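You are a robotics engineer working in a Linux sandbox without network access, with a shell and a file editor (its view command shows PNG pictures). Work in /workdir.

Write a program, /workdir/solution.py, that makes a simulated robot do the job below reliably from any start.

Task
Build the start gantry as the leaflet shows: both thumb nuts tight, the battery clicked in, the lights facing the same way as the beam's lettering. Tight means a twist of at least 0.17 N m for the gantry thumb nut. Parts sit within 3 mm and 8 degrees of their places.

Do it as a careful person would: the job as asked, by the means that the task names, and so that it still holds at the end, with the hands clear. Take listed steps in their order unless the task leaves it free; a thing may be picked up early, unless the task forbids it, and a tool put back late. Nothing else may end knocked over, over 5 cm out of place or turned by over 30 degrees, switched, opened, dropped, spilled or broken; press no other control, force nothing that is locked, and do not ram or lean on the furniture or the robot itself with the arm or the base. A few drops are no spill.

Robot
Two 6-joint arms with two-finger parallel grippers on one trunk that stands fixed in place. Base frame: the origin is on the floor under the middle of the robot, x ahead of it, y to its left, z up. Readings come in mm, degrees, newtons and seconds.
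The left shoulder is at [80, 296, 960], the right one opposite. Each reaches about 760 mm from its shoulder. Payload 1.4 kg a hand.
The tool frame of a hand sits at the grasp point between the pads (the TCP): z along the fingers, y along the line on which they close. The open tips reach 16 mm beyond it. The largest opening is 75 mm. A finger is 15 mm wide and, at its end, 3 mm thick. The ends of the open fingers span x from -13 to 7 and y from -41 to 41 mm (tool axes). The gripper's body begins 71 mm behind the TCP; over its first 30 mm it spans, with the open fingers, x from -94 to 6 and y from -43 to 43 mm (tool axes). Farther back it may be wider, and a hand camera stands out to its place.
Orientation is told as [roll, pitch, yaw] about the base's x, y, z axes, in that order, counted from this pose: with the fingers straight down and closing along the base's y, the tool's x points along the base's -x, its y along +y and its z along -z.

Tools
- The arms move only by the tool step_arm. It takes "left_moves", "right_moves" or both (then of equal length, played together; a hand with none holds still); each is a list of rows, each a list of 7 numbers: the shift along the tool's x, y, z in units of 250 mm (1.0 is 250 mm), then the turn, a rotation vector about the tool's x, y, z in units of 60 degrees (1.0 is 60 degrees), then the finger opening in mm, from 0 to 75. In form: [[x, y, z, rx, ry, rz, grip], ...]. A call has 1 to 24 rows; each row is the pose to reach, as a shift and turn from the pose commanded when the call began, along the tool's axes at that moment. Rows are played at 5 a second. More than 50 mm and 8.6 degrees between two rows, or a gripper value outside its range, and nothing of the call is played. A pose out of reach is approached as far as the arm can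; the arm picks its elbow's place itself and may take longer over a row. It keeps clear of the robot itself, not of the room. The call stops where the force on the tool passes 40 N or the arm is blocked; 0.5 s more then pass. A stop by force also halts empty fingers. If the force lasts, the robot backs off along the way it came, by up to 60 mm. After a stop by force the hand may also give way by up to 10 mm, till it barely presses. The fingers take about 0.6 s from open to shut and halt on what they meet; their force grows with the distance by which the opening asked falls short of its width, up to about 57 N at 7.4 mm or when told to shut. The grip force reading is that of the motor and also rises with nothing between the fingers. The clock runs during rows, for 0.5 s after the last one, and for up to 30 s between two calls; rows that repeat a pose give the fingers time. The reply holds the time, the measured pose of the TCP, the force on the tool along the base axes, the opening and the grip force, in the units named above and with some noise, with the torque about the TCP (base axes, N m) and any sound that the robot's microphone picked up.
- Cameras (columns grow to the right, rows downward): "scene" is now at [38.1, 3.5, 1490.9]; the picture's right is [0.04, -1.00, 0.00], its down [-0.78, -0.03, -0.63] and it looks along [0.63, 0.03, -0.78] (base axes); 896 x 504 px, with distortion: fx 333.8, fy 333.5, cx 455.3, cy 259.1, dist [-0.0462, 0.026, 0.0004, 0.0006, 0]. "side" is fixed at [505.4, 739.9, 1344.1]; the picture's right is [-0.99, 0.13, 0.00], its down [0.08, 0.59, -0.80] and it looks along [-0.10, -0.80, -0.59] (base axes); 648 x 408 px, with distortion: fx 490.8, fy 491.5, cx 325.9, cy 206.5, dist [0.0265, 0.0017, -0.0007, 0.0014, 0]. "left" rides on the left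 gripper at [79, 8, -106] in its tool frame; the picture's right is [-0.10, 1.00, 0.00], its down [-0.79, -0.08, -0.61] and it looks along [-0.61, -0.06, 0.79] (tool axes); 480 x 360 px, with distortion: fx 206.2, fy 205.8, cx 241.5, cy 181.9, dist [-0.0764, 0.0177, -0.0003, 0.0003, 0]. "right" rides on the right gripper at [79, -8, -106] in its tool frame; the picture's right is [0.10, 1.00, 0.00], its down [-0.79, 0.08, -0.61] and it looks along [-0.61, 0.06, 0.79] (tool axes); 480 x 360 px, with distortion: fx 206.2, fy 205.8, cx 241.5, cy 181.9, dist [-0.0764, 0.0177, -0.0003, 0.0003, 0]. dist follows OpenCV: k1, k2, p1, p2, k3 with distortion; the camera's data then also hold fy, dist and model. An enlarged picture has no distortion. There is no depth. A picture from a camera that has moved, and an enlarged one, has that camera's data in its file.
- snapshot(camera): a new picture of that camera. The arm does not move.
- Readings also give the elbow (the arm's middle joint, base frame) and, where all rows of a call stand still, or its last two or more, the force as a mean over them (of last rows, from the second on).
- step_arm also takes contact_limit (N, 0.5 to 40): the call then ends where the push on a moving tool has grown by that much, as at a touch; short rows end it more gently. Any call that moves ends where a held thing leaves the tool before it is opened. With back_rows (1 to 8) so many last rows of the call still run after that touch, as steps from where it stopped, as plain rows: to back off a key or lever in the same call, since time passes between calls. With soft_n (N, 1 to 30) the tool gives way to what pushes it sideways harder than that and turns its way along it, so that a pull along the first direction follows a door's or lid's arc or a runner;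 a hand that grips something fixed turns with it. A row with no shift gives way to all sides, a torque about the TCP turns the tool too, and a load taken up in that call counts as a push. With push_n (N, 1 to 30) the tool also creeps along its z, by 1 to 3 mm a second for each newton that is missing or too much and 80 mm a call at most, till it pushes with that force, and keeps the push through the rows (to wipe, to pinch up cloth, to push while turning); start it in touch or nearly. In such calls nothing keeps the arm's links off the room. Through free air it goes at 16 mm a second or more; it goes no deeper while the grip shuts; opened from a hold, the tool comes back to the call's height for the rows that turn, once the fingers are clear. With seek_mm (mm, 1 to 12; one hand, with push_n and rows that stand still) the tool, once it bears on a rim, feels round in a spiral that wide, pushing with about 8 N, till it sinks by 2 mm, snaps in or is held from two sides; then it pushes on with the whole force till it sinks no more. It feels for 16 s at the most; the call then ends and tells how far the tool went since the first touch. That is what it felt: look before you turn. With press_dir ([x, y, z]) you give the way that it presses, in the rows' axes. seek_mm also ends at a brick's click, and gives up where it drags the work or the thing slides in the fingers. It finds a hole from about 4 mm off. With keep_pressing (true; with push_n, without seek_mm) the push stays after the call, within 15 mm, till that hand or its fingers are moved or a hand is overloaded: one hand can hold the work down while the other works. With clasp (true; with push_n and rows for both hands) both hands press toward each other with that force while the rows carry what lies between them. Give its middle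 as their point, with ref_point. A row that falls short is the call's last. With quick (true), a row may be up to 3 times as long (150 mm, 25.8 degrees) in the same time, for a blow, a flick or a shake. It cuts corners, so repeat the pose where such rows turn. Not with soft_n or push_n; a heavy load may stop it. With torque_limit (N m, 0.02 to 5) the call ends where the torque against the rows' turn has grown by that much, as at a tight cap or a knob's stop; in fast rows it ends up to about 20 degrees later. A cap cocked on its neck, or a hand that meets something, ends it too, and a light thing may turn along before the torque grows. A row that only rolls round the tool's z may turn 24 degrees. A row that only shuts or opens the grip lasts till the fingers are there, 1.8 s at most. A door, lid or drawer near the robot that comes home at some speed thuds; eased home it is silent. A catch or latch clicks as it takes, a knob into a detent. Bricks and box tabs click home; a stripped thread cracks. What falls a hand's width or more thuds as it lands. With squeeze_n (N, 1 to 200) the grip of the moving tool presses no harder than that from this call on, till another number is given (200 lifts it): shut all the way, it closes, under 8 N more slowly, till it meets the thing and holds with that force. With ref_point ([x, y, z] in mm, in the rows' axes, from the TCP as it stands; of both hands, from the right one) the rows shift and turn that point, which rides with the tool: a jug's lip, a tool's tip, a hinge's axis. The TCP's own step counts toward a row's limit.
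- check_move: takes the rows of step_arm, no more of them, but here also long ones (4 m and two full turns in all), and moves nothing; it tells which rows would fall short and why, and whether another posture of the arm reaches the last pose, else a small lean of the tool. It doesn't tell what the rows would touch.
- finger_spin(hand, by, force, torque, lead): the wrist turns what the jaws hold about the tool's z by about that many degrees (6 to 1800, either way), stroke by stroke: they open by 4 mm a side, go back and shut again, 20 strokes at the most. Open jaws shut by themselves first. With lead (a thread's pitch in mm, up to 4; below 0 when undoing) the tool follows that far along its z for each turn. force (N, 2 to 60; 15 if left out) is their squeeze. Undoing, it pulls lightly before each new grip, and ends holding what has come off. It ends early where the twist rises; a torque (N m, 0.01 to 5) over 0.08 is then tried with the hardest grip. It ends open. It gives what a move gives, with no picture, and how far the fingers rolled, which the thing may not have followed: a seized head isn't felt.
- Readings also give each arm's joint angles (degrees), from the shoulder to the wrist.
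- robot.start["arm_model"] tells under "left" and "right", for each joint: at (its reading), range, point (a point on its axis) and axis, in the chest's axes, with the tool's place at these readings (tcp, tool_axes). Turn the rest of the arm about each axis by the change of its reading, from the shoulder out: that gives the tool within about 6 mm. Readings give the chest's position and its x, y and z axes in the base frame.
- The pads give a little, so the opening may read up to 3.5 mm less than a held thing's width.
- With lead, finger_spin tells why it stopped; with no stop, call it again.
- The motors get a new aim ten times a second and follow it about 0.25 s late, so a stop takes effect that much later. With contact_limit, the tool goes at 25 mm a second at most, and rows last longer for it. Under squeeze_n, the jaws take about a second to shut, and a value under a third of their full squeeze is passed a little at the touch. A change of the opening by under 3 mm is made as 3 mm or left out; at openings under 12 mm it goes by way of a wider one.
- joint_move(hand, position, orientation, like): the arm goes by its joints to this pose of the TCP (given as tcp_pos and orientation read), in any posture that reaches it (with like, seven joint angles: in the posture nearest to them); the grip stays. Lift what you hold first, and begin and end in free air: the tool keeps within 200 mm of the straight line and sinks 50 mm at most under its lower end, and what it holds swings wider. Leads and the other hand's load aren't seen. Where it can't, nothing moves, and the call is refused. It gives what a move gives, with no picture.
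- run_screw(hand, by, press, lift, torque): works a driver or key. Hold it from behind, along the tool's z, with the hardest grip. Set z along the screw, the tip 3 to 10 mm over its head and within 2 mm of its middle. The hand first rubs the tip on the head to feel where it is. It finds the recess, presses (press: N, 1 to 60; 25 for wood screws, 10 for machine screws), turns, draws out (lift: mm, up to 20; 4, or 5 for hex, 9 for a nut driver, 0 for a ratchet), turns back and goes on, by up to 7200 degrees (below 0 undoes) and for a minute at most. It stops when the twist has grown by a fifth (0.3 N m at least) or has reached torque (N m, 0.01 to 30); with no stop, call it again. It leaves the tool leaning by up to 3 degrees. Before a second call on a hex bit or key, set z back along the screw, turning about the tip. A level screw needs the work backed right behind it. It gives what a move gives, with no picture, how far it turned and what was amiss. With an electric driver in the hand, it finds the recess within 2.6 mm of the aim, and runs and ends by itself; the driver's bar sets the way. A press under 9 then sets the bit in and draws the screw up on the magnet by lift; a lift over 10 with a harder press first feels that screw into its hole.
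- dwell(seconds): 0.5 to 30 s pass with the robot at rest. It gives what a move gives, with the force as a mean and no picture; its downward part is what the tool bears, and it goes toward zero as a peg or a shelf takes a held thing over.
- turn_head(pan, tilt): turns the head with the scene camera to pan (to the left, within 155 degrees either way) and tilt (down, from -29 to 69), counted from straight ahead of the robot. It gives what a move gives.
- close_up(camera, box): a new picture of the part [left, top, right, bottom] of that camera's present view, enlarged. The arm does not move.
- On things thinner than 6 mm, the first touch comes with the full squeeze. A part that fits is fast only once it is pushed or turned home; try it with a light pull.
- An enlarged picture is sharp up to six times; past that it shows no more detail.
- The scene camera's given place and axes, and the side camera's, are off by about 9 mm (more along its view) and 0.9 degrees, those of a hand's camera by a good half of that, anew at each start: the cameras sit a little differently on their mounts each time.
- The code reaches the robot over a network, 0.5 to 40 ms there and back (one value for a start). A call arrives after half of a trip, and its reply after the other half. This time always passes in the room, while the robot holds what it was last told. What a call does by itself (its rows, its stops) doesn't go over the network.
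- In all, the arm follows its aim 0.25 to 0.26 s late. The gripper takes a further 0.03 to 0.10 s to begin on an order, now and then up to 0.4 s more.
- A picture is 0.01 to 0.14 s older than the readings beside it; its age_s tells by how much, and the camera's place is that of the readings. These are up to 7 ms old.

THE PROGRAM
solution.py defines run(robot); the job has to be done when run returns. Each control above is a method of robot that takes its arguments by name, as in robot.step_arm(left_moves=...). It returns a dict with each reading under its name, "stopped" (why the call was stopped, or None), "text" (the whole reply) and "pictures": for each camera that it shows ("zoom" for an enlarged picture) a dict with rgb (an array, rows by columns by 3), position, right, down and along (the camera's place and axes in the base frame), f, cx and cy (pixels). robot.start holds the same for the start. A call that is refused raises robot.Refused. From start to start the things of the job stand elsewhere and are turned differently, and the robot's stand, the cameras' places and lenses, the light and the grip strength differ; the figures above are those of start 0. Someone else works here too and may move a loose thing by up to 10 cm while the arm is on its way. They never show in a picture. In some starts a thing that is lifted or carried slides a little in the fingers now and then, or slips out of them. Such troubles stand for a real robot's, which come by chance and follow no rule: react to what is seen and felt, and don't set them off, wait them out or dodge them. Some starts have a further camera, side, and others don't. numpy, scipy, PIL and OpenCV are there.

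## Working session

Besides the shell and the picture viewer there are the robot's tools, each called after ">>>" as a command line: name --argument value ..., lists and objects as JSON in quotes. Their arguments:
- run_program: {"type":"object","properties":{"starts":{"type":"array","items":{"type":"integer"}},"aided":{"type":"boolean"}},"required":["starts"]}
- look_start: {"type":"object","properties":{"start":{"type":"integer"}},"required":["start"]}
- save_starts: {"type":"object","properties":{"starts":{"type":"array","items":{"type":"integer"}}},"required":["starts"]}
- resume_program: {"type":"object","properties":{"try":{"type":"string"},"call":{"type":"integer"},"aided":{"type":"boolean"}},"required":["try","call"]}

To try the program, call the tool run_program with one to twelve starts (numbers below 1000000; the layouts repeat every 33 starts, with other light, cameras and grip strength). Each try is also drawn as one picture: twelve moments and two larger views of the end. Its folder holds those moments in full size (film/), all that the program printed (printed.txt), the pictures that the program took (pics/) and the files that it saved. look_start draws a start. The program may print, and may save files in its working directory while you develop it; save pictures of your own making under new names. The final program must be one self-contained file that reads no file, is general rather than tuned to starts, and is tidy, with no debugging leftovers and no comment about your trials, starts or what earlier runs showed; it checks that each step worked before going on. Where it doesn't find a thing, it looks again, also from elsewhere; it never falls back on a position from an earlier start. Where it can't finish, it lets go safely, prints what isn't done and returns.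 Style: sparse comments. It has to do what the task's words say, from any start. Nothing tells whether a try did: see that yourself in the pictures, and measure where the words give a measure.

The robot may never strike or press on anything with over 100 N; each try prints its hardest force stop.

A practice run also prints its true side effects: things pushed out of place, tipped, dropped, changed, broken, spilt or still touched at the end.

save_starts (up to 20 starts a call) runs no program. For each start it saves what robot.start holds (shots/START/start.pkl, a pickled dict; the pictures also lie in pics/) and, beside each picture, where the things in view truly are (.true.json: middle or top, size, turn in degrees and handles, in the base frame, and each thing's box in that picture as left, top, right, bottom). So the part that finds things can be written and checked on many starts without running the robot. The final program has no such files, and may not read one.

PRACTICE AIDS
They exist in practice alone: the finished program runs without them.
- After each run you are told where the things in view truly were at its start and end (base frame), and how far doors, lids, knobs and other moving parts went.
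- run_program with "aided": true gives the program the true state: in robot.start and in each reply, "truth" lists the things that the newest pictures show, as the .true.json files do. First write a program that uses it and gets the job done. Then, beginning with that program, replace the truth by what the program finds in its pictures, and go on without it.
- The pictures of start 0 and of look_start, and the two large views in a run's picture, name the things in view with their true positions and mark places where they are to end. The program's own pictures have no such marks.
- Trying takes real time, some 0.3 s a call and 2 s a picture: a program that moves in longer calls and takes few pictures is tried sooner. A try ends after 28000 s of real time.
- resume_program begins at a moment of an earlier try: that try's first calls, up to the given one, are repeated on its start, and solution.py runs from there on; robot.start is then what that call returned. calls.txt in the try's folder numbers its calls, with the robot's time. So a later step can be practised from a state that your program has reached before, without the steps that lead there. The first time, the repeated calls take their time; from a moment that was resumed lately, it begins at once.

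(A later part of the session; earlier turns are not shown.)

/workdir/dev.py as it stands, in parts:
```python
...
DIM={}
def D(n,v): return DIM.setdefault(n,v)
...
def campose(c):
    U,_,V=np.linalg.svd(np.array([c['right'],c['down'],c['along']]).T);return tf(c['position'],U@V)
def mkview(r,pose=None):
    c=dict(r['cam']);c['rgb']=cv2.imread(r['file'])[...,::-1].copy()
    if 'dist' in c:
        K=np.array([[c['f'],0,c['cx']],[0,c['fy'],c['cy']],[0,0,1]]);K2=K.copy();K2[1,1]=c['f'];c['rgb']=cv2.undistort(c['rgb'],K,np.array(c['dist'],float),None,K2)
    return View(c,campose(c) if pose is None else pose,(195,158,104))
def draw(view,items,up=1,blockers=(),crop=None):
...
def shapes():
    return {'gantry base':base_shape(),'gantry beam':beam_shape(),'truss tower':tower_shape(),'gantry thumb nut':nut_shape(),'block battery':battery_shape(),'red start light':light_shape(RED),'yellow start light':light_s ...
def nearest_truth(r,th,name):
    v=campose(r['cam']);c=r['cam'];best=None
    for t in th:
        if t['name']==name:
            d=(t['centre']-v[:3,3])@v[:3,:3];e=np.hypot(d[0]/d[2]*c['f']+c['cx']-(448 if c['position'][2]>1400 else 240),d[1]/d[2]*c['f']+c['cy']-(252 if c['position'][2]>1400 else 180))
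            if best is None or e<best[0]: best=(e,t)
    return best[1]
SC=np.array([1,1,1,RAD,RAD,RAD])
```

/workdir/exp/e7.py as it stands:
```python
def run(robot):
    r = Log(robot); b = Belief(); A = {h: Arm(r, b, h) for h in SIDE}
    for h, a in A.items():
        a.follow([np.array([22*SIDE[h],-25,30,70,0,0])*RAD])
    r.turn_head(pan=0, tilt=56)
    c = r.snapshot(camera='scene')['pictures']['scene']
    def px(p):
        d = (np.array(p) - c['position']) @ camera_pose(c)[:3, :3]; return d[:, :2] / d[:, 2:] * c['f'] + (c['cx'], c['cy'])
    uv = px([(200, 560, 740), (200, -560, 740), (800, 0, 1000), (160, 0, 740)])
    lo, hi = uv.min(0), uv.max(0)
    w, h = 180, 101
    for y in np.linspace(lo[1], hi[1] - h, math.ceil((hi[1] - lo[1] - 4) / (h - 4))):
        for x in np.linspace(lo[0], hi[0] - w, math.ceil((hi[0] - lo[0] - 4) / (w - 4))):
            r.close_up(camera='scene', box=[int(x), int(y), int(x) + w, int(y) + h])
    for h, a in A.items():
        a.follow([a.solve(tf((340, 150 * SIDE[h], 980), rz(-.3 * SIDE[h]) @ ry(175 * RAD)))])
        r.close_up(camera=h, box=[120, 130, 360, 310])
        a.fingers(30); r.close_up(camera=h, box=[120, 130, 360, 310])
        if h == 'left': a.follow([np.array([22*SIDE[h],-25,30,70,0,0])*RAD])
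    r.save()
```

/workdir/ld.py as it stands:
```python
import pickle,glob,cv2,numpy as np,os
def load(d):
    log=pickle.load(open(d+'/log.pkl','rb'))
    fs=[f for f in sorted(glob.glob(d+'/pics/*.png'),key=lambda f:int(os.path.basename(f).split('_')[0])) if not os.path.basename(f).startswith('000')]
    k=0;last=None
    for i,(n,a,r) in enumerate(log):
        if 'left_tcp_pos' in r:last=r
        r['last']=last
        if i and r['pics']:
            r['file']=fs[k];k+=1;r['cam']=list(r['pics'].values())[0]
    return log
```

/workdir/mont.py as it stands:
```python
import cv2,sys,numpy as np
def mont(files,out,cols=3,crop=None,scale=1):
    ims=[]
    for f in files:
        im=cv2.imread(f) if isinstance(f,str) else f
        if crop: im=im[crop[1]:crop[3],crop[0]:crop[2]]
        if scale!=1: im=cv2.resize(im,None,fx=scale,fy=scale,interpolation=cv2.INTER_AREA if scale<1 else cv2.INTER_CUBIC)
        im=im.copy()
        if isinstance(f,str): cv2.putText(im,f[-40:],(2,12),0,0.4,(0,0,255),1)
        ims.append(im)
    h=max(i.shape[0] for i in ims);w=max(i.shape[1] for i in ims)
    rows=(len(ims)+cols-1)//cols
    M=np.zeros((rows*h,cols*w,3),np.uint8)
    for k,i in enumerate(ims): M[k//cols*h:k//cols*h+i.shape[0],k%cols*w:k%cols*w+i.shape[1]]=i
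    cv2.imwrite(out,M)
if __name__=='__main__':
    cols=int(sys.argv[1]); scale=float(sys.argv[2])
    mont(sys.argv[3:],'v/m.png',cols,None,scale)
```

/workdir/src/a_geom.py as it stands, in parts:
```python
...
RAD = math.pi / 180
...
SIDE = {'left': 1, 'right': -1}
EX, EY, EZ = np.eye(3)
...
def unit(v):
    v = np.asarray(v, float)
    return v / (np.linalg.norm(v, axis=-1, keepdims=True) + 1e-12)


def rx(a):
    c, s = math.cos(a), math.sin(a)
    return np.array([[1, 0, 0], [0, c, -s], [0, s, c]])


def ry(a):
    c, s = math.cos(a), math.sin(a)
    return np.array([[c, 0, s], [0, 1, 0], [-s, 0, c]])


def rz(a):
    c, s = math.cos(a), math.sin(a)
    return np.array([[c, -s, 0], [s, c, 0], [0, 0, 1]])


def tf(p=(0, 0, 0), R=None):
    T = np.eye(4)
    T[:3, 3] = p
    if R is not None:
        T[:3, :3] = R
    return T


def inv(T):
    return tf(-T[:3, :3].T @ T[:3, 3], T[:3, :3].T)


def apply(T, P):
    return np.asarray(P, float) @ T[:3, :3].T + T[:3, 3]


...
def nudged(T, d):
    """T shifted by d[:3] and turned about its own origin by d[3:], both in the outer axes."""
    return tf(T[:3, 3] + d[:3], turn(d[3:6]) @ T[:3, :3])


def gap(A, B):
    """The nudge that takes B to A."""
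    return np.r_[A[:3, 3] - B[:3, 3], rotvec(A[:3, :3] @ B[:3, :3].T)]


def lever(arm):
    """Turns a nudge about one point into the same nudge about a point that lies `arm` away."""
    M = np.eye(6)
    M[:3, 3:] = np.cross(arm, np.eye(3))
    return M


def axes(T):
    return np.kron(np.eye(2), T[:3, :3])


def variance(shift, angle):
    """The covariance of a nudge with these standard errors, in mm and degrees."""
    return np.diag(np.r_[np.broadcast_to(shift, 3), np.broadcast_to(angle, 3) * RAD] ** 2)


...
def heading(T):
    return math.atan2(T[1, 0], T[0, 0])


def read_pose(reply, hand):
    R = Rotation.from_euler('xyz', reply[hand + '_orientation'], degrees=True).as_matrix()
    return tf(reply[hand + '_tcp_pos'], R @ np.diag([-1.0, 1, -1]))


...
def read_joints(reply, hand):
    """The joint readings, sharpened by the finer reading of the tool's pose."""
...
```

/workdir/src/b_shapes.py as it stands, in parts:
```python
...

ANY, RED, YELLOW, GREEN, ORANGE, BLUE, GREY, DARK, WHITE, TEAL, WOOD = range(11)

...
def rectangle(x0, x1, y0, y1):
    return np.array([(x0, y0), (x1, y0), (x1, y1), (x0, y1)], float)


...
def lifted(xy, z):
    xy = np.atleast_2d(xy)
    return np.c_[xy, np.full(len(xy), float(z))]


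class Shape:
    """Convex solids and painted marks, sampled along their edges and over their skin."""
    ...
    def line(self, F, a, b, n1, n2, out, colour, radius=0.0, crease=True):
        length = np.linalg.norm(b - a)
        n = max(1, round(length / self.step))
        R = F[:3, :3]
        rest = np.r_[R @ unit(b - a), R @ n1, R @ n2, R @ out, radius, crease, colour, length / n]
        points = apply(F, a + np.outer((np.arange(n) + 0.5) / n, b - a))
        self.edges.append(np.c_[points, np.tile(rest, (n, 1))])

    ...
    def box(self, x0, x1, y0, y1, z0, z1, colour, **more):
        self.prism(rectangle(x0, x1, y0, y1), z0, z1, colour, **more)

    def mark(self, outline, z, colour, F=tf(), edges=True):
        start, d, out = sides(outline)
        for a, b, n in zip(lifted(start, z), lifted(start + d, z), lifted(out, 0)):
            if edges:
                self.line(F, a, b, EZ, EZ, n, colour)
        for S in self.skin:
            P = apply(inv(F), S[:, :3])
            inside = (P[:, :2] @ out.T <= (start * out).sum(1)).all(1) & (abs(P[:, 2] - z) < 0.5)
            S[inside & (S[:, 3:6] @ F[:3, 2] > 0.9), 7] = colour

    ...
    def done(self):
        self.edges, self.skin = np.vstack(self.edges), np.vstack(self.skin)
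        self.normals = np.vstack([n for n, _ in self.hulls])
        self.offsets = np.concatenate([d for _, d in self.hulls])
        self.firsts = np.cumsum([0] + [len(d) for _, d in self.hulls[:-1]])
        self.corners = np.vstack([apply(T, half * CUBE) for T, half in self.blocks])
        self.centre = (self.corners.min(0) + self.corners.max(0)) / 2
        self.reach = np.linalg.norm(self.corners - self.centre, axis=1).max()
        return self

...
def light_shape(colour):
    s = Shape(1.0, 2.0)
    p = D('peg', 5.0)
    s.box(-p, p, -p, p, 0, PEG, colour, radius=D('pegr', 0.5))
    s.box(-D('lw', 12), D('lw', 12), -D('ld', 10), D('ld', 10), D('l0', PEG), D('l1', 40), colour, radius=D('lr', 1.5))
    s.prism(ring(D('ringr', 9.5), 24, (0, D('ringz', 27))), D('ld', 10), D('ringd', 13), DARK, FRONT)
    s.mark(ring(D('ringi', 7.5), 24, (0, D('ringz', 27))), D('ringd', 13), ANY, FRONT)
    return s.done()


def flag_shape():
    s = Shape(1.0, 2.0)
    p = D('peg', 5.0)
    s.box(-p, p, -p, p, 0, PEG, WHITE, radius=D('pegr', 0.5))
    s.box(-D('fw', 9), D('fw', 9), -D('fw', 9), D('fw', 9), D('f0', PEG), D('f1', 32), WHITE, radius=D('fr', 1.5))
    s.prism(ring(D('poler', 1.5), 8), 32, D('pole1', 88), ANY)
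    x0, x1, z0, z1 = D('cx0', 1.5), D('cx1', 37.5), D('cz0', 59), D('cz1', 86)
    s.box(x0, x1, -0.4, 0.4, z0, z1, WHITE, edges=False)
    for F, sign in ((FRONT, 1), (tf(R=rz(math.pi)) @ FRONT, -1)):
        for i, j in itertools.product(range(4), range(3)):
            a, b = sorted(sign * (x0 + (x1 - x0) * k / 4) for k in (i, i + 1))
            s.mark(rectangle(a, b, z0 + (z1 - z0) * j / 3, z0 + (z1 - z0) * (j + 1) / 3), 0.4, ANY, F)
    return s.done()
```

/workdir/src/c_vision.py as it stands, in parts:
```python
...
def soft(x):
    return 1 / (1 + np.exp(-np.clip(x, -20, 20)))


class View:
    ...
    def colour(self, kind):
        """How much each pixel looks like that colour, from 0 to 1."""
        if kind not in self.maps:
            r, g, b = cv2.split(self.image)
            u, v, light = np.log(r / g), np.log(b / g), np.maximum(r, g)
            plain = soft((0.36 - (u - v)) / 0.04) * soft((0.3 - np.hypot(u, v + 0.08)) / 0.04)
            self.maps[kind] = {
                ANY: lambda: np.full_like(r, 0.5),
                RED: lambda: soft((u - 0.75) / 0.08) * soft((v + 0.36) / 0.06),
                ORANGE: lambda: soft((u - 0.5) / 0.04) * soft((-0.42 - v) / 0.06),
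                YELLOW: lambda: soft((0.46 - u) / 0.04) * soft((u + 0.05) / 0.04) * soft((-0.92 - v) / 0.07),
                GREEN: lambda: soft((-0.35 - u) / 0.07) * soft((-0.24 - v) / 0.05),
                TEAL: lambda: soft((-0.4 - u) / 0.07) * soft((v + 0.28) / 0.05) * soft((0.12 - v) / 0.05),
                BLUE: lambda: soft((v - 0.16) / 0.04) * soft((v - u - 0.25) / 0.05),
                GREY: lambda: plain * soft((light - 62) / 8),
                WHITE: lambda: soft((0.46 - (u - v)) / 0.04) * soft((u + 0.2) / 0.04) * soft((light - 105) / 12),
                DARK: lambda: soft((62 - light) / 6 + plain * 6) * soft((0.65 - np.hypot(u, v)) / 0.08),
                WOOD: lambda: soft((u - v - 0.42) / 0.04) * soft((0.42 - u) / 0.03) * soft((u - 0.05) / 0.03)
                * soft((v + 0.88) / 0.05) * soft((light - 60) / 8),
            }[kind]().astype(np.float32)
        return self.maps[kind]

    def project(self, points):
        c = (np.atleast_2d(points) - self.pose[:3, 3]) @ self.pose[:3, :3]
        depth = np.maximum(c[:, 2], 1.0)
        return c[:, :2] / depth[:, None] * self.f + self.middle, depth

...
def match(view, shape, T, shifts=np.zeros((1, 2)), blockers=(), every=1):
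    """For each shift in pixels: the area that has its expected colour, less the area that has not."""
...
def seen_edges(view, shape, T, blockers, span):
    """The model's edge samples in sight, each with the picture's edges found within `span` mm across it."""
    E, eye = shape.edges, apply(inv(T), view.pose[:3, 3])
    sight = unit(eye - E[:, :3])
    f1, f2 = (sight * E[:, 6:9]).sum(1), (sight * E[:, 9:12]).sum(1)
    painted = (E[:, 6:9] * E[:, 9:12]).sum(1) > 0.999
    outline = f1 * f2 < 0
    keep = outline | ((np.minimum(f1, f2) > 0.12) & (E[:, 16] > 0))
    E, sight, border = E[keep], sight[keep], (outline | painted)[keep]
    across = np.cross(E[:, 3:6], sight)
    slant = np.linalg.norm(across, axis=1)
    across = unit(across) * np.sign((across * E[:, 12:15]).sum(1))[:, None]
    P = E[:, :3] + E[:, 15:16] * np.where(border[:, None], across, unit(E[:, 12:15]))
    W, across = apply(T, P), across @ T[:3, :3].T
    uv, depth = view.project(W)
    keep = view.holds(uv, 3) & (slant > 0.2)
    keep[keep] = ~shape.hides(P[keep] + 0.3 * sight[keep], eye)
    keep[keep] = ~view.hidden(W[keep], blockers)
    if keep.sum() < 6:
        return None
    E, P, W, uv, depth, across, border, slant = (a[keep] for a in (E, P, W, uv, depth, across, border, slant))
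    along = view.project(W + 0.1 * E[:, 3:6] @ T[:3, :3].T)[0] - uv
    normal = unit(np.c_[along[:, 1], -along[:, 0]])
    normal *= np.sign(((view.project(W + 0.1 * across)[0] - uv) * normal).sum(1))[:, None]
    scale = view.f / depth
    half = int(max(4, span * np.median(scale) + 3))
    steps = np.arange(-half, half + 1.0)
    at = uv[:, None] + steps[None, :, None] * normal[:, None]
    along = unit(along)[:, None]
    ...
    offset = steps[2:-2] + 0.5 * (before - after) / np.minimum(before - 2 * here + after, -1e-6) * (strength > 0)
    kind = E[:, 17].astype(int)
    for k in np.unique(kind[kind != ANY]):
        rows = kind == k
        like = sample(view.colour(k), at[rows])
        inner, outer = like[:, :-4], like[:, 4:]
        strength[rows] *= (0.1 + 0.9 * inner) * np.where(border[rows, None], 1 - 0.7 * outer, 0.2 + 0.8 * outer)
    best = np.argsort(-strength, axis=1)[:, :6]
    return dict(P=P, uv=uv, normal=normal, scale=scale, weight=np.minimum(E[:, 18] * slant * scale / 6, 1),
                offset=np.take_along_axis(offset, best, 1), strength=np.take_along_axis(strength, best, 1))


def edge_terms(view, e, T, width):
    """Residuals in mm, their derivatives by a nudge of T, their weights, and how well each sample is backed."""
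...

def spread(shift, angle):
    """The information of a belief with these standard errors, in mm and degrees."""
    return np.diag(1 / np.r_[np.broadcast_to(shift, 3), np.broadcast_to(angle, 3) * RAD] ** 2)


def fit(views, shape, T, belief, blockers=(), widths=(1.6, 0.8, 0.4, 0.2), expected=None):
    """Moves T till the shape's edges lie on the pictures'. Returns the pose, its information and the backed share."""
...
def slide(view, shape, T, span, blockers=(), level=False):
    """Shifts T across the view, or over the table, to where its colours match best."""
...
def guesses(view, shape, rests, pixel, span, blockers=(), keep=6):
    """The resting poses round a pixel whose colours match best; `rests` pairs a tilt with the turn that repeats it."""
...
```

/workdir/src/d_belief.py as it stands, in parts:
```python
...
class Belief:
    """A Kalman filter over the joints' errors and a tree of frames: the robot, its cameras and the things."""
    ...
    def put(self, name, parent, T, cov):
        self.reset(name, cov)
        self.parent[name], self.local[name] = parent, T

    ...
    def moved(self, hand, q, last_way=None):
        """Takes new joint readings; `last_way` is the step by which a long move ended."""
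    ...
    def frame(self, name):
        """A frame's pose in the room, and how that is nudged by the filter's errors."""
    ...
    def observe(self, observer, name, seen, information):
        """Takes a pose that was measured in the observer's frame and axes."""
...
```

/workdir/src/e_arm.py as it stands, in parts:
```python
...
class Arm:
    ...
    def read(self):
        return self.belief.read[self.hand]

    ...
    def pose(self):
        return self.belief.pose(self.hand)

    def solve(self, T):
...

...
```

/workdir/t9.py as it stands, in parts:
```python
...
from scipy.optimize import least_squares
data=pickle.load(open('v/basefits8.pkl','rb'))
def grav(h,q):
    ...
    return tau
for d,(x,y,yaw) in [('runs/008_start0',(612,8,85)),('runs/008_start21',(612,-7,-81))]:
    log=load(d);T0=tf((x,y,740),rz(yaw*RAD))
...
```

View /workdir/v/m.png

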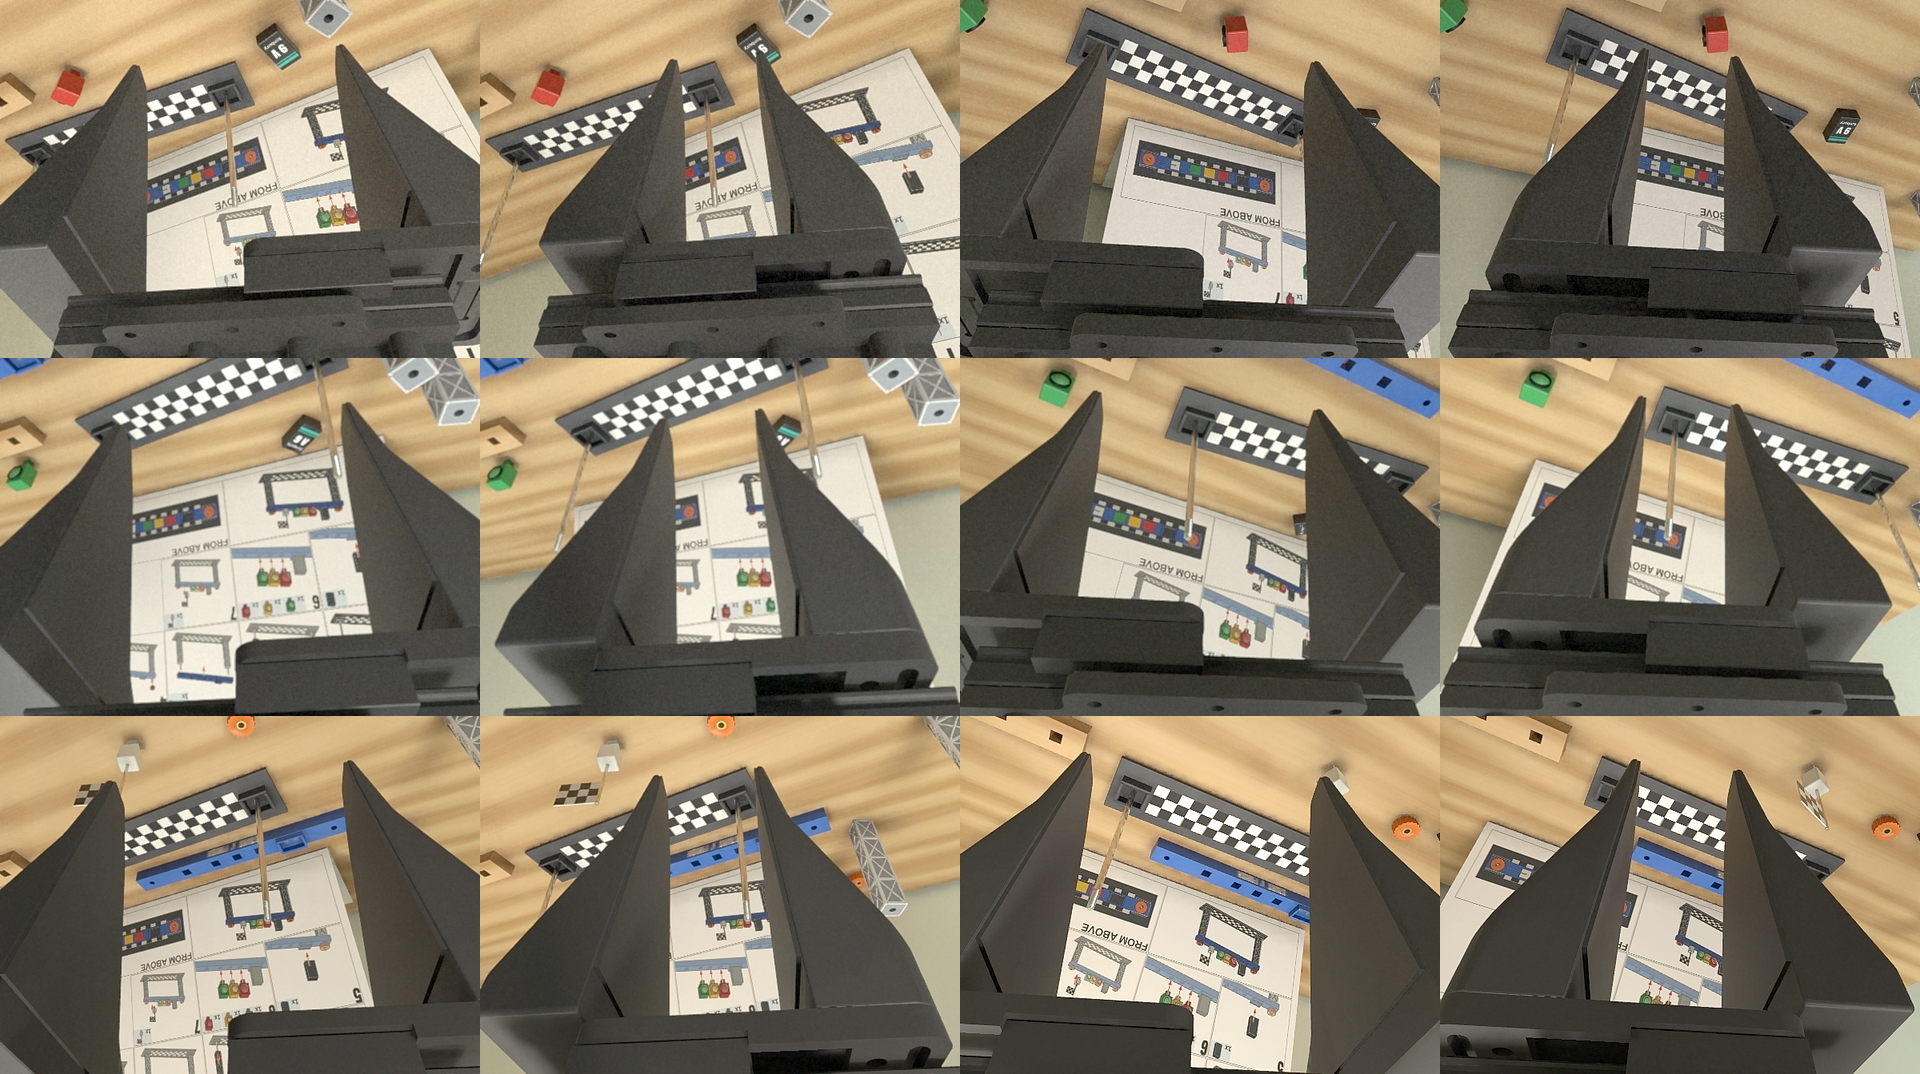

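```bash
cd /workdir; python3 - <<'E'
s=open('src/b_shapes.py').read()
s=s.replace('''    def mark(self, outline, z, colour, F=tf(), edges=True):''','''    def loft(self, low, high, colour, edges=True, capped=False):
        """A tapering block between two anticlockwise quadrangles."""
        rise, run = high - low, np.roll(low, -1, 0) - low
        out = unit(np.cross(run, rise))
        normals = np.vstack([out, -EZ, EZ])
        self.hulls.append((normals, (normals * np.vstack([low, low[0], high[0]])).sum(1) - 0.15))
        for i in range(4 * edges):
            self.line(tf(), low[i], high[i], out[i], out[i - 1], out[i] + out[i - 1], colour, crease=False)
            if capped:
                self.line(tf(), high[i], high[(i + 1) % 4], out[i], EZ, out[i] + EZ, colour, crease=False)

    def mark(self, outline, z, colour, F=tf(), edges=True):''')
s=s.replace('''        self.edges, self.skin = np.vstack(self.edges), np.vstack(self.skin)''','''        self.edges, self.skin = np.vstack([np.zeros((0, 19))] + self.edges), np.vstack(self.skin)''')
s=s.replace("ANY, RED, YELLOW, GREEN, ORANGE, BLUE, GREY, DARK, WHITE, TEAL, WOOD = range(11)","ANY, RED, YELLOW, GREEN, ORANGE, BLUE, GREY, DARK, WHITE, TEAL, WOOD, SHADE = range(12)")
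s=s.replace("D('ringr', 9.5)","D('ringr', 11.0)").replace("D('ringi', 7.5)","D('ringi', 9.0)").replace("D('ringz', 27)","D('ringz', 26.0)").replace("D('f1', 32)","D('f1', 34.0)").replace("8), 32, D('pole1'","8), D('f1', 34.0), D('pole1'")
s+='''

def hand_shape(width):
    """The fingers at this opening and the gripper's body, in the tool's frame."""
    s = Shape(1.0, 50.0)
    stations = ((-62, -90, 24), (D('z3', -50.0), D('b3', -68.0), D('t3', 21.0)), (D('z2', -14.0), D('b2', -34.0), D('t2', 7.0)),
                (D('z1', 12.0), D('b1', -11.0), D('t1', 2.8)), (D('z0', 16.0), D('b0', -6.0), D('t0', 2.2)))
    for side in (1, -1):
        rings = [lifted(rectangle(back, D('front', 6.5), *sorted(side * (width / 2 + D('inner', 0.0) + np.array([0, thick])))), z)
                 for z, back, thick in stations]
        for k in range(4):
            s.loft(rings[k], rings[k + 1], DARK, edges=k > 0, capped=k == 3)
    s.box(-94, 12, -width / 2 - 26, width / 2 + 26, -95, -54, ANY, edges=False)
    return s.done()


def leaflet_shape():
    s = Shape(4.0, 12.0)
    for F in (tf(), tf((0, 160, 0), rz(math.pi))):
        s.box(-D('leafw', 210), D('leafw', 210), 0, 2, 0, D('leafh', 297), WHITE, F=F @ tf(R=rx(-D('lean', 15.5) * RAD)))
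    return s.done()


def rack_shape():
    s = Shape(1.5, 4.0)
    s.box(-D('rackl', 100), D('rackl', 100), -D('rackw', 18), D('rackw', 18), 0, D('rackh', 15), ANY)
    for x in (-1.5, -0.5, 0.5, 1.5):
        s.mark(rectangle(-5.6, 5.6, -5.6, 5.6) + (x * D('rackp', 50), 0), D('rackh', 15), SHADE)
    return s.done()
'''
open('src/b_shapes.py','w').write(s)
s=open('src/c_vision.py').read()
s=s.replace('''    E, sight, border = E[keep], sight[keep], (outline | painted)[keep]
''','''    E, sight, border = E[keep], sight[keep], (outline | painted)[keep]
    index = np.nonzero(keep)[0]  #D
''')
s=s.replace('''    E, P, W, uv, depth, across, border, slant = (a[keep]''','''    index = index[keep]  #D
    E, P, W, uv, depth, across, border, slant = (a[keep]''')
s=s.replace('''    return dict(P=P, uv=uv,''','''    global LAST; LAST = index, (P - E[:, :3]) / np.maximum(E[:, 15:16], 1e-9)  #D
    return dict(P=P, uv=uv,''')
s=s.replace('''def spread(shift, angle):
    """The information of a belief with these standard errors, in mm and degrees."""
    return np.diag(1 / np.r_[np.broadcast_to(shift, 3), np.broadcast_to(angle, 3) * RAD] ** 2)


''','')
s=s.replace("                WOOD: lambda","                SHADE: lambda: soft((0.62 * cv2.blur(light, (41, 41)) - light) / 8),\n                WOOD: lambda")
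open('src/c_vision.py','w').write(s)
s=open('dev.py').read()
s+='''def spread(a,b): return np.linalg.inv(variance(a,b))
def dimfit(obs,keys,iters=4,widths=(1.2,.8,.5,.3,.2,.2),prior=1.0):
    """obs: list of dicts(views=[(view,maker)],T,belief,expected); makers build shapes from DIM."""
    d0=np.array([DIM[k] for k in keys],float);n=len(keys)
    for w in widths:
      for it in range(2):
        cache={}
        def get(mk):
            if mk not in cache:
                s=mk();ds=[]
                for k in keys:
                    DIM[k]+=1e-5;s2=mk();DIM[k]-=1e-5
                    ds.append((s2.edges[:,[0,1,2,15]]-s.edges[:,[0,1,2,15]])/1e-5 if len(s2.edges)==len(s.edges) else np.zeros((len(s.edges),4)))
                cache[mk]=(s,np.array(ds))
            return cache[mk]
        A=np.eye(n)/prior**2;b=(d0-np.array([DIM[k] for k in keys]))/prior**2;keep=[]
        for o in obs:
            H=np.zeros((6+n,6+n));g=np.zeros(6+n);T=o['T'];bs=[]
            for v,mk in o['views']:
                s,ds=get(mk);e=seen_edges(v,s,T,o.get('blockers',()),2.5*w)
                if e is None: continue
                idx,bulge=LAST;r,J,wt,bk=edge_terms(v,e,T,w);bs.append(np.average(bk,weights=e['weight']))
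                dP=(ds[:,idx,:3]+ds[:,idx,3:]*bulge)@T[:3,:3].T
                J=np.c_[J,(dP*J[:,:3]).sum(2).T];H+=(J.T*wt)@J;g+=(J.T*wt)@r
            o['b']=np.mean(bs) if bs else 0
            H[:6,:6]+=o['belief'];g[:6]+=o['belief']@gap(o['expected'],T);Hi=np.linalg.inv(H[:6,:6])
            A+=H[6:,6:]-H[6:,:6]@Hi@H[:6,6:];b+=g[6:]-H[6:,:6]@Hi@g[:6];keep.append((Hi,H[:6,6:],g[:6]))
        dd=np.linalg.solve(A,b)
        for k,x in zip(keys,dd): DIM[k]+=x
        for o,(Hi,B,g) in zip(obs,keep): o['T']=nudged(o['T'],Hi@(g-B@dd))
    print('  '.join(f'{k} {DIM[k]:.2f}({s:.2f})' for k,s in zip(keys,np.sqrt(np.diag(np.linalg.inv(A))))),'| backed',np.array([o['b'] for o in obs]))
'''
open('dev.py','w').write(s)
E
cat > t11.py <<'E'
from dev import *
import functools
hand_shape(75);obs=[]
mk={}
for d in sorted(glob.glob('runs/012_*')):
    log=load(d)
    for h in SIDE:
        M=tf((79.5,7.75*SIDE[h],-106.35),(inv(read_pose(log[0][2],h))@campose(log[0][2]['pics'][h]))[:3,:3])
        vs=[(mkview(r,M),mk.setdefault(round(r['last'][h+'_width'],1),functools.partial(hand_shape,round(r['last'][h+'_width'],1)))) for n,k,r in log if k.get('camera')==h]
        B=lever(-M[:3,3]);bel=np.linalg.inv(B@variance((3.5,3,6),.55)@B.T)
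        o=dict(views=vs,T=tf(),expected=tf(),belief=bel,M=M);obs.append(o)
        best=[]
        for dx in (-5,0,5):
          for dy in (-4,0,4):
            T=tf((dx*.8,dy,dx*.6))
            for w in (3,2,1.2,.8):
                for it in range(1):
                    es=[(v,seen_edges(v,m(),T,(),2.5*w)) for v,m in vs]
                    for _ in range(4):
                        r,J,wt,bk=(np.concatenate(a) for a in zip(*(edge_terms(v,e,T,w) for v,e in es)));T=nudged(T,np.linalg.solve((J.T*wt)@J+bel,(J.T*wt)@r+bel@gap(tf(),T)))
            best.append((bk.mean(),T))
        o['T']=max(best,key=lambda x:x[0])[1]
print(list(mk))
dimfit(obs,'z3 b3 t3 z2 b2 t2 z1 b1 t1 b0 t0 inner'.split(),prior=3)
g=np.array([gap(inv(o['T'])@o['M'],o['M'])/SC for o in obs]);print(g.mean(0),g.std(0))
mont([draw(v,[(m(),o['T'])],2)[:600] for o in obs[:3] for v,m in o['views']],'v/m.png',2)
E
time python3 t11.py
```

```text
[75.0, 30.2, 74.9, 29.5, 29.8, 30.0, 30.4, 30.1, 29.7, 29.6, 29.9]
z3 -55.93(2.39)  b3 -56.64(1.79)  t3 25.55(0.99)  z2 -11.47(0.22)  b2 -26.10(0.23)  t2 7.27(0.07)  z1 3.77(0.84)  b1 -16.54(0.64)  t1 4.58(0.16)  b0 -5.06(0.25)  t0 2.43(0.06)  inner 0.35(0.02) | backed [0.84 0.78 0.79 0.77 0.81 0.8  0.79 0.81 0.8  0.82 0.85 0.84 0.82 0.83 0.8  0.81 0.82 0.82 0.82 0.83 0.81 0.84 0.81 0.8 ]
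[-0.79  0.94  1.53 -0.18  0.4  -0.02] [4.69 2.56 5.48 0.29 0.31 0.34]
real	0m18.735s
user	0m18.646s
sys	0m0.142s
```

View /workdir/v/m.png

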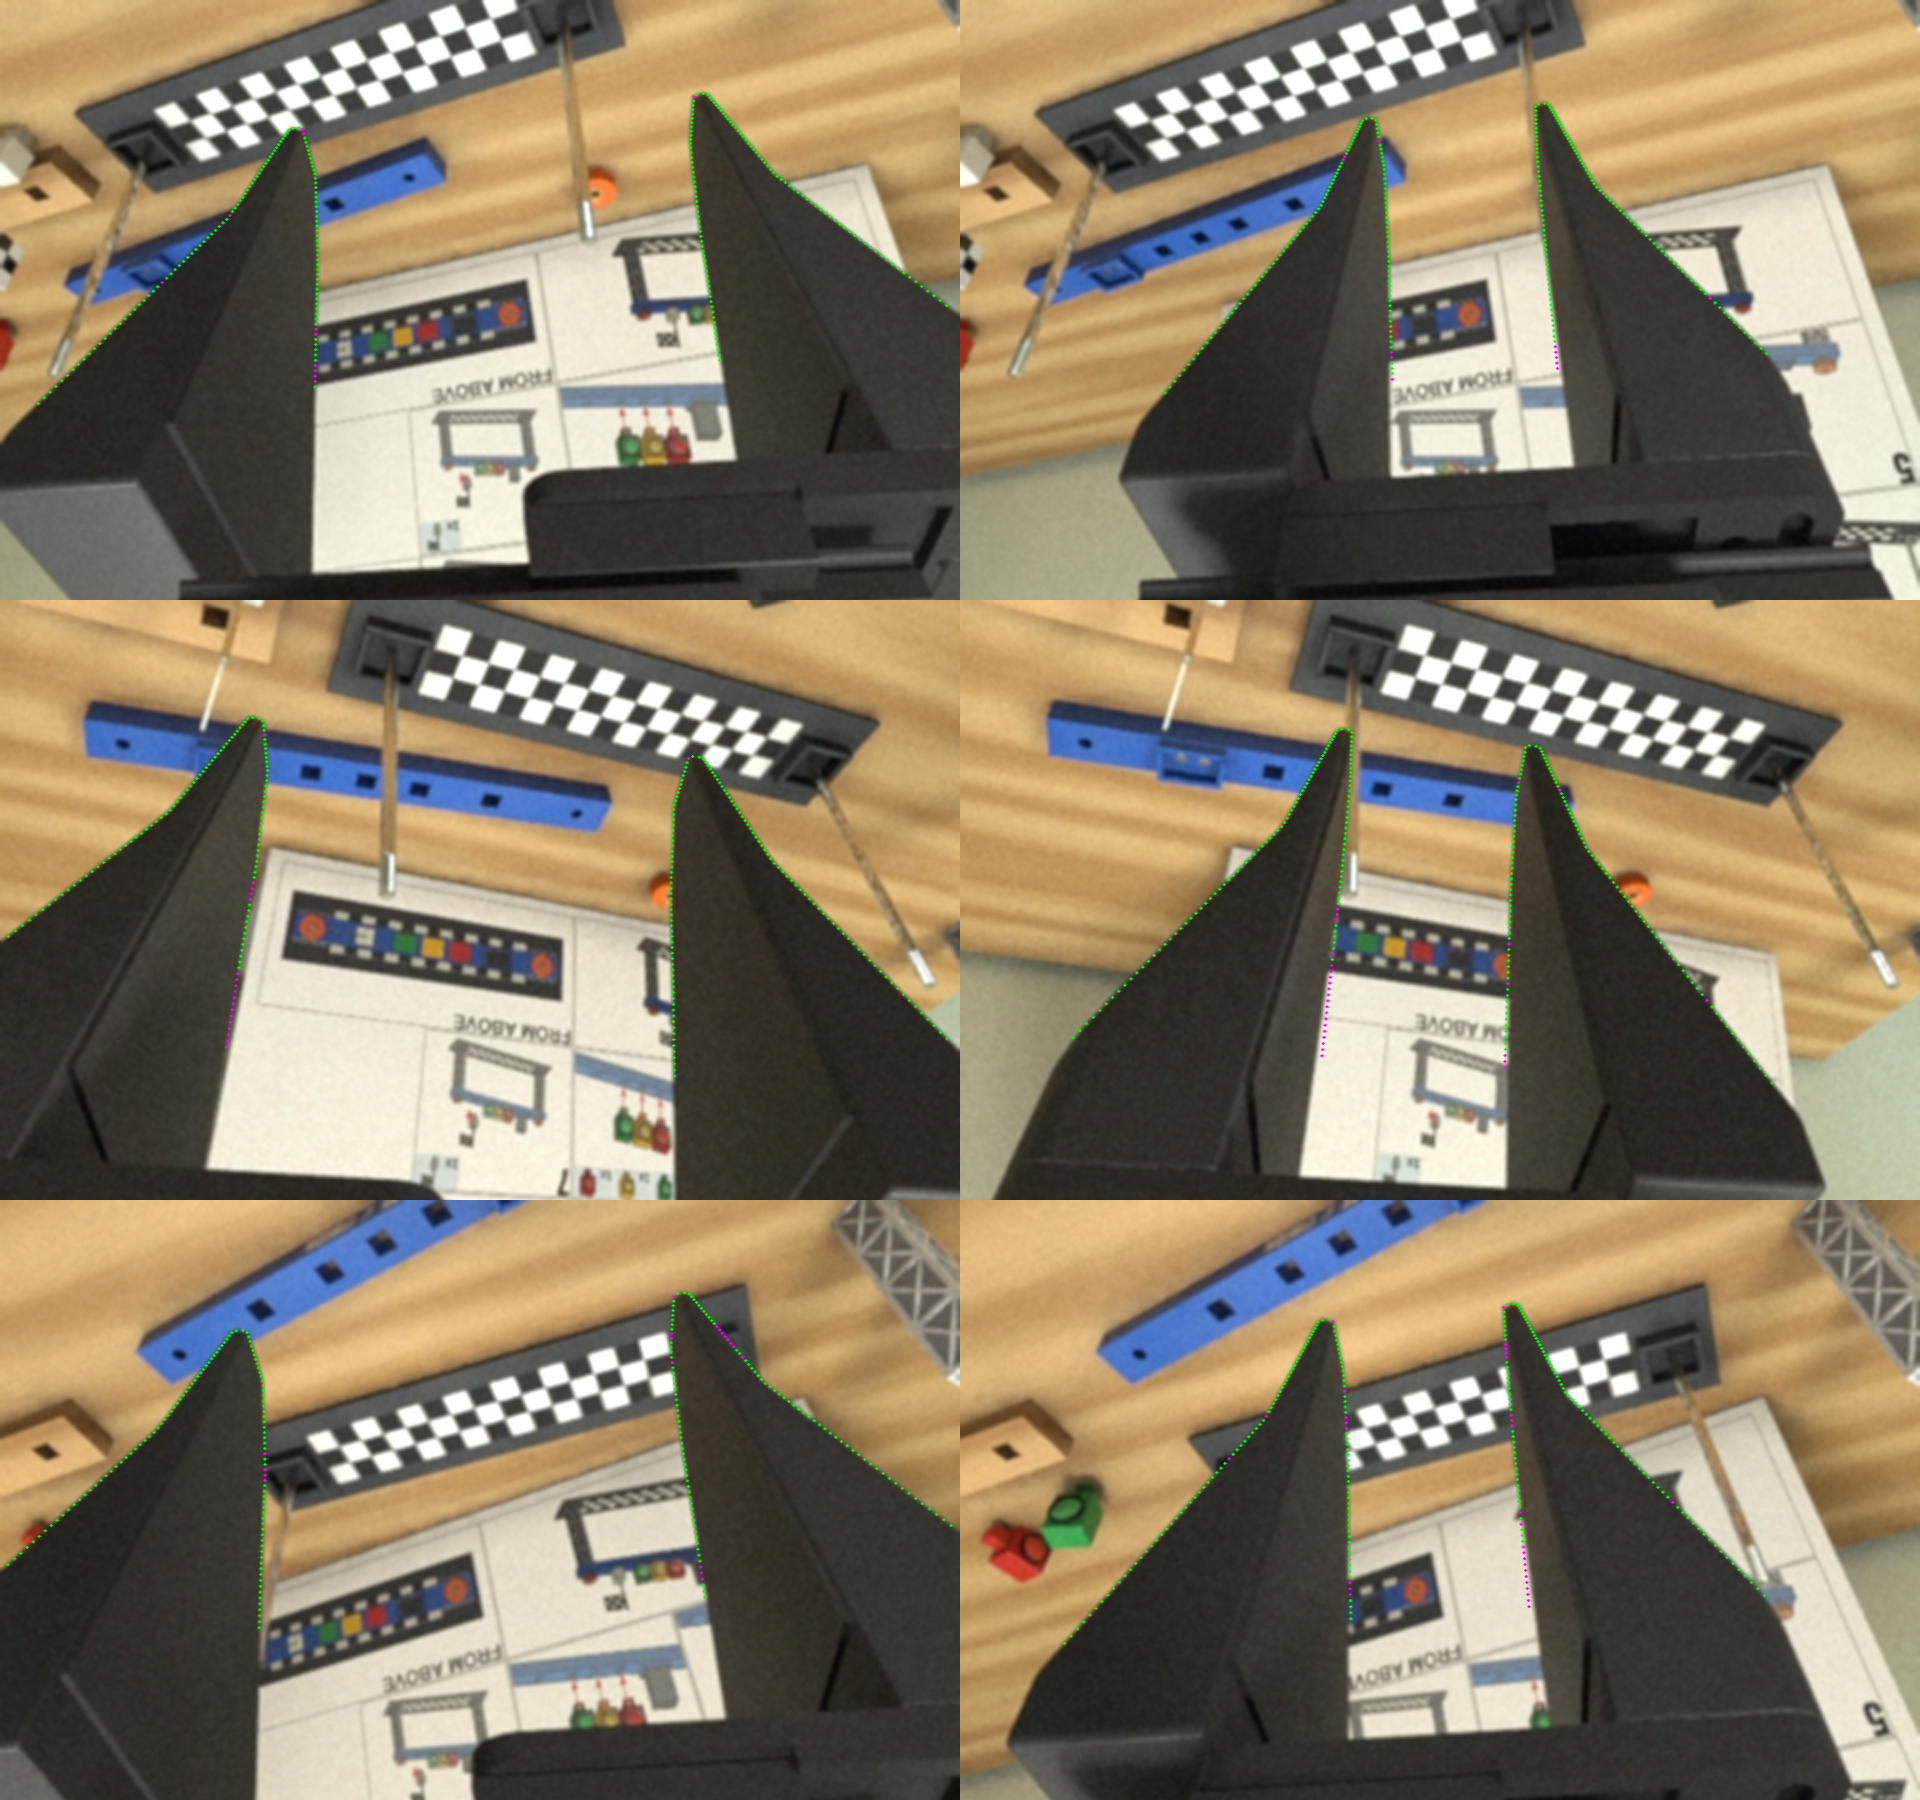

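```bash
cd /workdir; python3 - <<'E'
s=open('src/c_vision.py').read()
a=s.index("                RED: lambda");b=s.index("                TEAL: lambda")
s=s[:a]+'''                RED: lambda: soft((u - 0.4) / 0.04) * soft((v + 0.58 * u) / 0.05),
                ORANGE: lambda: soft((u - 0.42) / 0.03) * soft((-0.58 * u - v) / 0.05) * soft((v + 1.1 + u) / 0.1),
                YELLOW: lambda: soft((0.5 - u) / 0.04) * soft((u + 0.08) / 0.03) * soft((-0.5 - 1.2 * abs(u) - v) / 0.06),
                GREEN: lambda: soft((-0.18 - u) / 0.04) * soft((-0.24 - v) / 0.04),
'''+s[b:]
open('src/c_vision.py','w').write(s)
s=open('src/b_shapes.py').read()
a=s.index("    stations = ((-62");b=s.index("        for k in range(4):\n            s.loft")
s=s[:a]+'''    stations = ((-62, -80, 1, 25), (-45, D('b3', -50.0), D('i3', 1.0), D('t3', 21.3)), (D('z2', -11.5), D('b2', -26.1), D('i2', 0.35), D('t2', 7.6)),
                (D('z1', 4.0), D('b1', -16.5), D('i1', 0.35), D('t1', 4.9)), (16, D('b0', -5.1), D('i0', 0.35), D('t0', 2.8)))
    for side in (1, -1):
        rings = [lifted(rectangle(back, 6.5, *sorted(side * (width / 2 + np.array(faces)))), z)
                 for z, back, *faces in stations]
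'''+s[b:]
s=s.replace("out = unit(np.cross(run, rise))","out = unit(np.cross(run, rise))")
open('src/b_shapes.py','w').write(s)
s=open('t11.py').read()
s=s.replace("'z3 b3 t3 z2 b2 t2 z1 b1 t1 b0 t0 inner'","'b3 i3 t3 z2 b2 i2 t2 z1 b1 i1 t1 b0 i0 t0'")
open('t11.py','w').write(s)
E
python3 t11.py
cat > t7.py <<'E'
from dev import *
S=shapes();I=np.eye(3);Q=math.pi/2
def rests(n):
    if 'light' in n: return [(R,360) for R in (I,rx(Q),rx(-Q),ry(Q),ry(-Q),rx(2*Q))]
    if 'flag' in n: return [(R,360) for R in (I,)]
    if 'batt' in n: return [(rx(-Q),360)]
    if 'nut' in n: return [(I,1)]
    if 'tower' in n: return [(I,90)]
    return [(I,180 if 'base' in n else 360)]
out=[];ims=[];bf=pickle.load(open('v/basefits8.pkl','rb'))
for d,(x,y,yaw) in [('runs/008_start0',(612,8,85)),('runs/008_start21',(612,-7,-81))]:
    log=load(d);th=[r for n,k,r in log if r.get('truth')and n=='snapshot'][0]['truth'];bel=Belief();T0=tf((x,y,740),rz(yaw*RAD))
    bel.put('base',None,T0,variance((.3,.3,.1),(.05,.05,.3)));BF={i:(T,b,H) for dd,i,T,b,H in bf if dd==d}
    for h in SIDE: bel.put(h+' camera',h,inv(read_pose(log[0][2],h))@campose(log[0][2]['pics'][h]),variance((4.5,3,5.5),.4))
    for i,(n,k,r) in enumerate(log):
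        for h in SIDE:
            if 'left_tcp_pos' in r: bel.moved(h,read_joints(r,h))
        if i in BF and BF[i][1]>.72:
            T,b,H=BF[i];C=campose(r['cam']);cam=k['camera']+' camera';g=gap(bel.pose(cam)@inv(C)@T,bel.pose('base'))/SC
            Hc=np.linalg.inv(axes(C).T@(np.linalg.inv(H)+variance(.1,.05))@axes(C));bel.observe(cam,'base',inv(C)@T,Hc)
        if r.get('tag') in S and k['camera']!='scene':
            t0=time.time();name=r['tag'];s=S[name];v=mkview(r,bel.pose(k['camera']+' camera'));t=nearest_truth(r,th,name);px=v.project(t['centre'])[0]
            res=[]
            for T in guesses(v,s,rests(name),px,8,keep=6):
                T=slide(v,s,T,3,level=True)
                T,H,b=fit([v],s,T,spread((3,3,.7),(.3,.3,10)),widths=(2,1.6,.8,.4,.2));m,a=match(v,s,T);res.append((m[0]*(1+b),b,m[0]/a,T))
            res.sort(key=lambda x:-x[0]);_,b,m,T=res[0]
            print(d[-2:],i,name[:14],'b%.2f m%.2f'%(b,m),[int(x[0]) for x in res],apply(T,s.centre)-t['centre'],round(heading(T)/RAD),t['yaw'])
            out.append((d,i,name,T,v.pose));up=1 if 'base' in name or 'beam' in name or 'tower' in name else 2
            ims.append(draw(v,[(s,T)],up,crop=(320,300)))
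    print({h:(bel.errors[h][0]/RAD,bel.local[h+' camera'][:3,3]) for h in SIDE})
pickle.dump(out,open('v/fits.pkl','wb'))
mont(ims[:30],'v/m.png',6)
E
python3 t7.py
```

```text
[75.0, 30.2, 74.9, 29.5, 29.8, 30.0, 30.4, 30.1, 29.7, 29.6, 29.9]
b3 -56.15(1.81)  i3 2.40(0.36)  t3 21.69(0.09)  z2 -11.08(0.22)  b2 -29.65(0.37)  i2 1.03(0.06)  t2 7.56(0.08)  z1 2.42(0.70)  b1 -16.86(0.64)  i1 0.12(0.05)  t1 5.14(0.13)  b0 -4.65(0.24)  i0 0.13(0.03)  t0 2.72(0.06) | backed [0.85 0.81 0.81 0.79 0.84 0.81 0.82 0.83 0.81 0.83 0.87 0.86 0.85 0.86 0.83 0.83 0.84 0.82 0.83 0.84 0.83 0.86 0.83 0.82]
[-0.51  0.91  2.44 -0.18  0.15 -0.04] [4.74 2.51 5.46 0.3  0.3  0.31]
t0 150 gantry beam b0.79 m0.83 [10926, 8306, -1990, -2368, -2890, -3367] [-0.56 -2.54 -0.39] 92 92.0
t0 153 gantry beam b0.73 m0.77 [9541, 8467, -3310, -3458, -3834, -4168] [-0.05 -0.6  -0.63] 92 92.0
t0 156 truss tower b0.80 m0.58 [1442, 1439, 1435, 483] [-1.79  3.4  -0.62] 7 -83.0
t0 159 truss tower b0.83 m0.96 [4936, 4933, 4169] [-2.38  2.86 -0.42] 99 -83.0
t0 163 truss tower b0.79 m0.94 [3868, 3867, 3490, 2867] [-0.72  2.26 -0.61] 69 -111.0
t0 166 truss tower b0.84 m0.93 [2420, 2419, 1721, 1427] [-2.14  2.97 -1.42] 69 -111.0
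t0 169 red start ligh b0.80 m0.82 [796, 709, 707, 705, 577, 511] [-1.49  0.42 -0.34] -46 -46.0
t0 172 red start ligh b0.58 m0.81 [936, 885, 749, 659, 644, 636] [ 1.23 -3.74  0.89] 134 -46.0
t0 175 gantry thumb n b0.71 m0.72 [573] [-3.6   2.    0.57] 6 -62.0
t0 178 gantry thumb n b0.67 m0.62 [535] [-1.9   2.1   0.59] 2 -62.0
t0 182 gantry thumb n b0.74 m0.67 [582] [-0.29  2.63  0.71] 0 -8.0
t0 185 gantry thumb n b0.74 m0.66 [585] [-1.51  2.15  0.64] 4 -8.0
t0 188 block battery b0.72 m0.49 [961, 943, 928, 543, 525, 510] [-0.86  3.65 -1.78] 133 -46.0
t0 191 block battery b0.62 m0.42 [737, 732, 730, 348, 346, 340] [-1.15  3.63 -1.22] 134 -46.0
t0 329 yellow start l b0.76 m0.87 [1142, 1120, 1013, 917, 800, 700] [-1.26 -2.22 -1.19] -83 -83.0
t0 333 yellow start l b0.54 m0.88 [996, 994, 976, 756, 693, 671] [0.9  3.26 1.  ] 96 -83.0
t0 337 green start li b0.53 m0.77 [794, 793, 730, 549, 441, 429] [ 0.49 -0.36  0.68] 68 -112.0
t0 341 green start li b0.49 m0.79 [970, 941, 774, 717, 701, 593] [-2.8   4.96  0.73] 67 -112.0
t0 345 chequered flag b0.86 m0.89 [1002, 666, 613, 549, 477, 466] [-1.35 -1.81 -0.59] 73 73.0
t0 349 chequered flag b0.87 m0.82 [739, 573, 474, 344, 336, 329] [-2.23 -0.94  0.08] 73 73.0
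{'left': (array([ 0.02,  0.77, -1.23,  0.26,  0.14,  1.5 ]), array([  80.48,   10.77, -113.86])), 'right': (array([ 0.21,  0.25,  0.27, -0.8 , -1.14, -0.13]), array([  83.72,   -8.89, -112.3 ]))}
21 148 gantry beam b0.80 m0.86 [11720, 10112, -2421, -3324, -3635, -4093] [ 4.28 -1.11  2.55] -97 -96.0
21 151 gantry beam b0.84 m0.95 [9843, 8739, -2470, -2714, -3385, -3481] [4.2  1.19 0.8 ] -97 -96.0
21 154 truss tower b0.83 m0.97 [3901, 3898, 3495, 3489] [ 5.7  -2.11 -0.85] 10 -79.0
21 157 truss tower b0.78 m0.99 [4455, 4451, 4204, 3297] [ 4.31 -3.3  -1.02] 10 -79.0
21 160 truss tower b0.89 m0.98 [2300, 2300, 2300, 1702] [ 7.35 -2.85  0.27] 11 -78.0
21 164 truss tower b0.84 m0.88 [2806, 2804, 2802, 2801] [ 6.17 -0.33 -0.73] 101 -78.0
21 167 gantry thumb n b0.58 m0.77 [643] [7.48 2.22 0.35] -10 103.0
21 170 gantry thumb n b0.64 m0.69 [570] [ 5.58 -0.09  0.43] 0 103.0
21 173 gantry thumb n b0.71 m0.66 [595] [4.97 4.27 0.46] -2 142.0
21 177 gantry thumb n b0.64 m0.71 [618] [6.49 0.37 0.34] 1 142.0
21 180 block battery b0.68 m0.34 [480, 480, 480, -89, -93, -95] [ 7.76 -1.2  -1.24] 52 -127.0
21 183 block battery b0.64 m0.44 [660, 658, 651, 107, 103, 99] [ 6.14 -0.03 -0.63] 53 -127.0
21 320 red start ligh b0.76 m0.54 [651, 629, 626, 501, 494, 470] [-2.7   0.36 -0.59] 155 156.0
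21 324 red start ligh b0.52 m0.77 [788, 680, 645, 644, 563, 419] [-1.9  -5.74  0.31] -26 156.0
21 327 yellow start l b0.74 m0.84 [1388, 1113, 1022, 893, 877, 872] [-3.9  -5.88 -0.78] -133 104.0
21 331 yellow start l b0.79 m0.93 [1391, 1154, 1024, 975, 968, 864] [-4.83 -3.63 -0.37] 53 104.0
21 334 green start li b0.57 m0.82 [985, 984, 819, 777, 653, 615] [4.28 4.48 0.12] -136 45.0
21 337 green start li b0.46 m0.67 [606, 606, 606, 596, 490, 486] [ 1.85 -1.46  0.31] -137 45.0
21 340 chequered flag b0.79 m0.87 [676, 675, 394, 344, 299, 296] [-2.93  0.1  -0.4 ] 179 -179.0
21 343 chequered flag b0.84 m0.90 [787, 563, 541, 408, 403, 331] [-5.38 -0.79 -0.66] 180 -179.0
{'left': (array([-1.3 , -1.49, -5.23, -2.68,  0.64, -0.15]), array([  84.46,    8.74, -116.05])), 'right': (array([-1.39,  0.48, -2.05,  0.54,  0.78, -0.98]), array([  75.42,  -11.02, -107.2 ]))}
```

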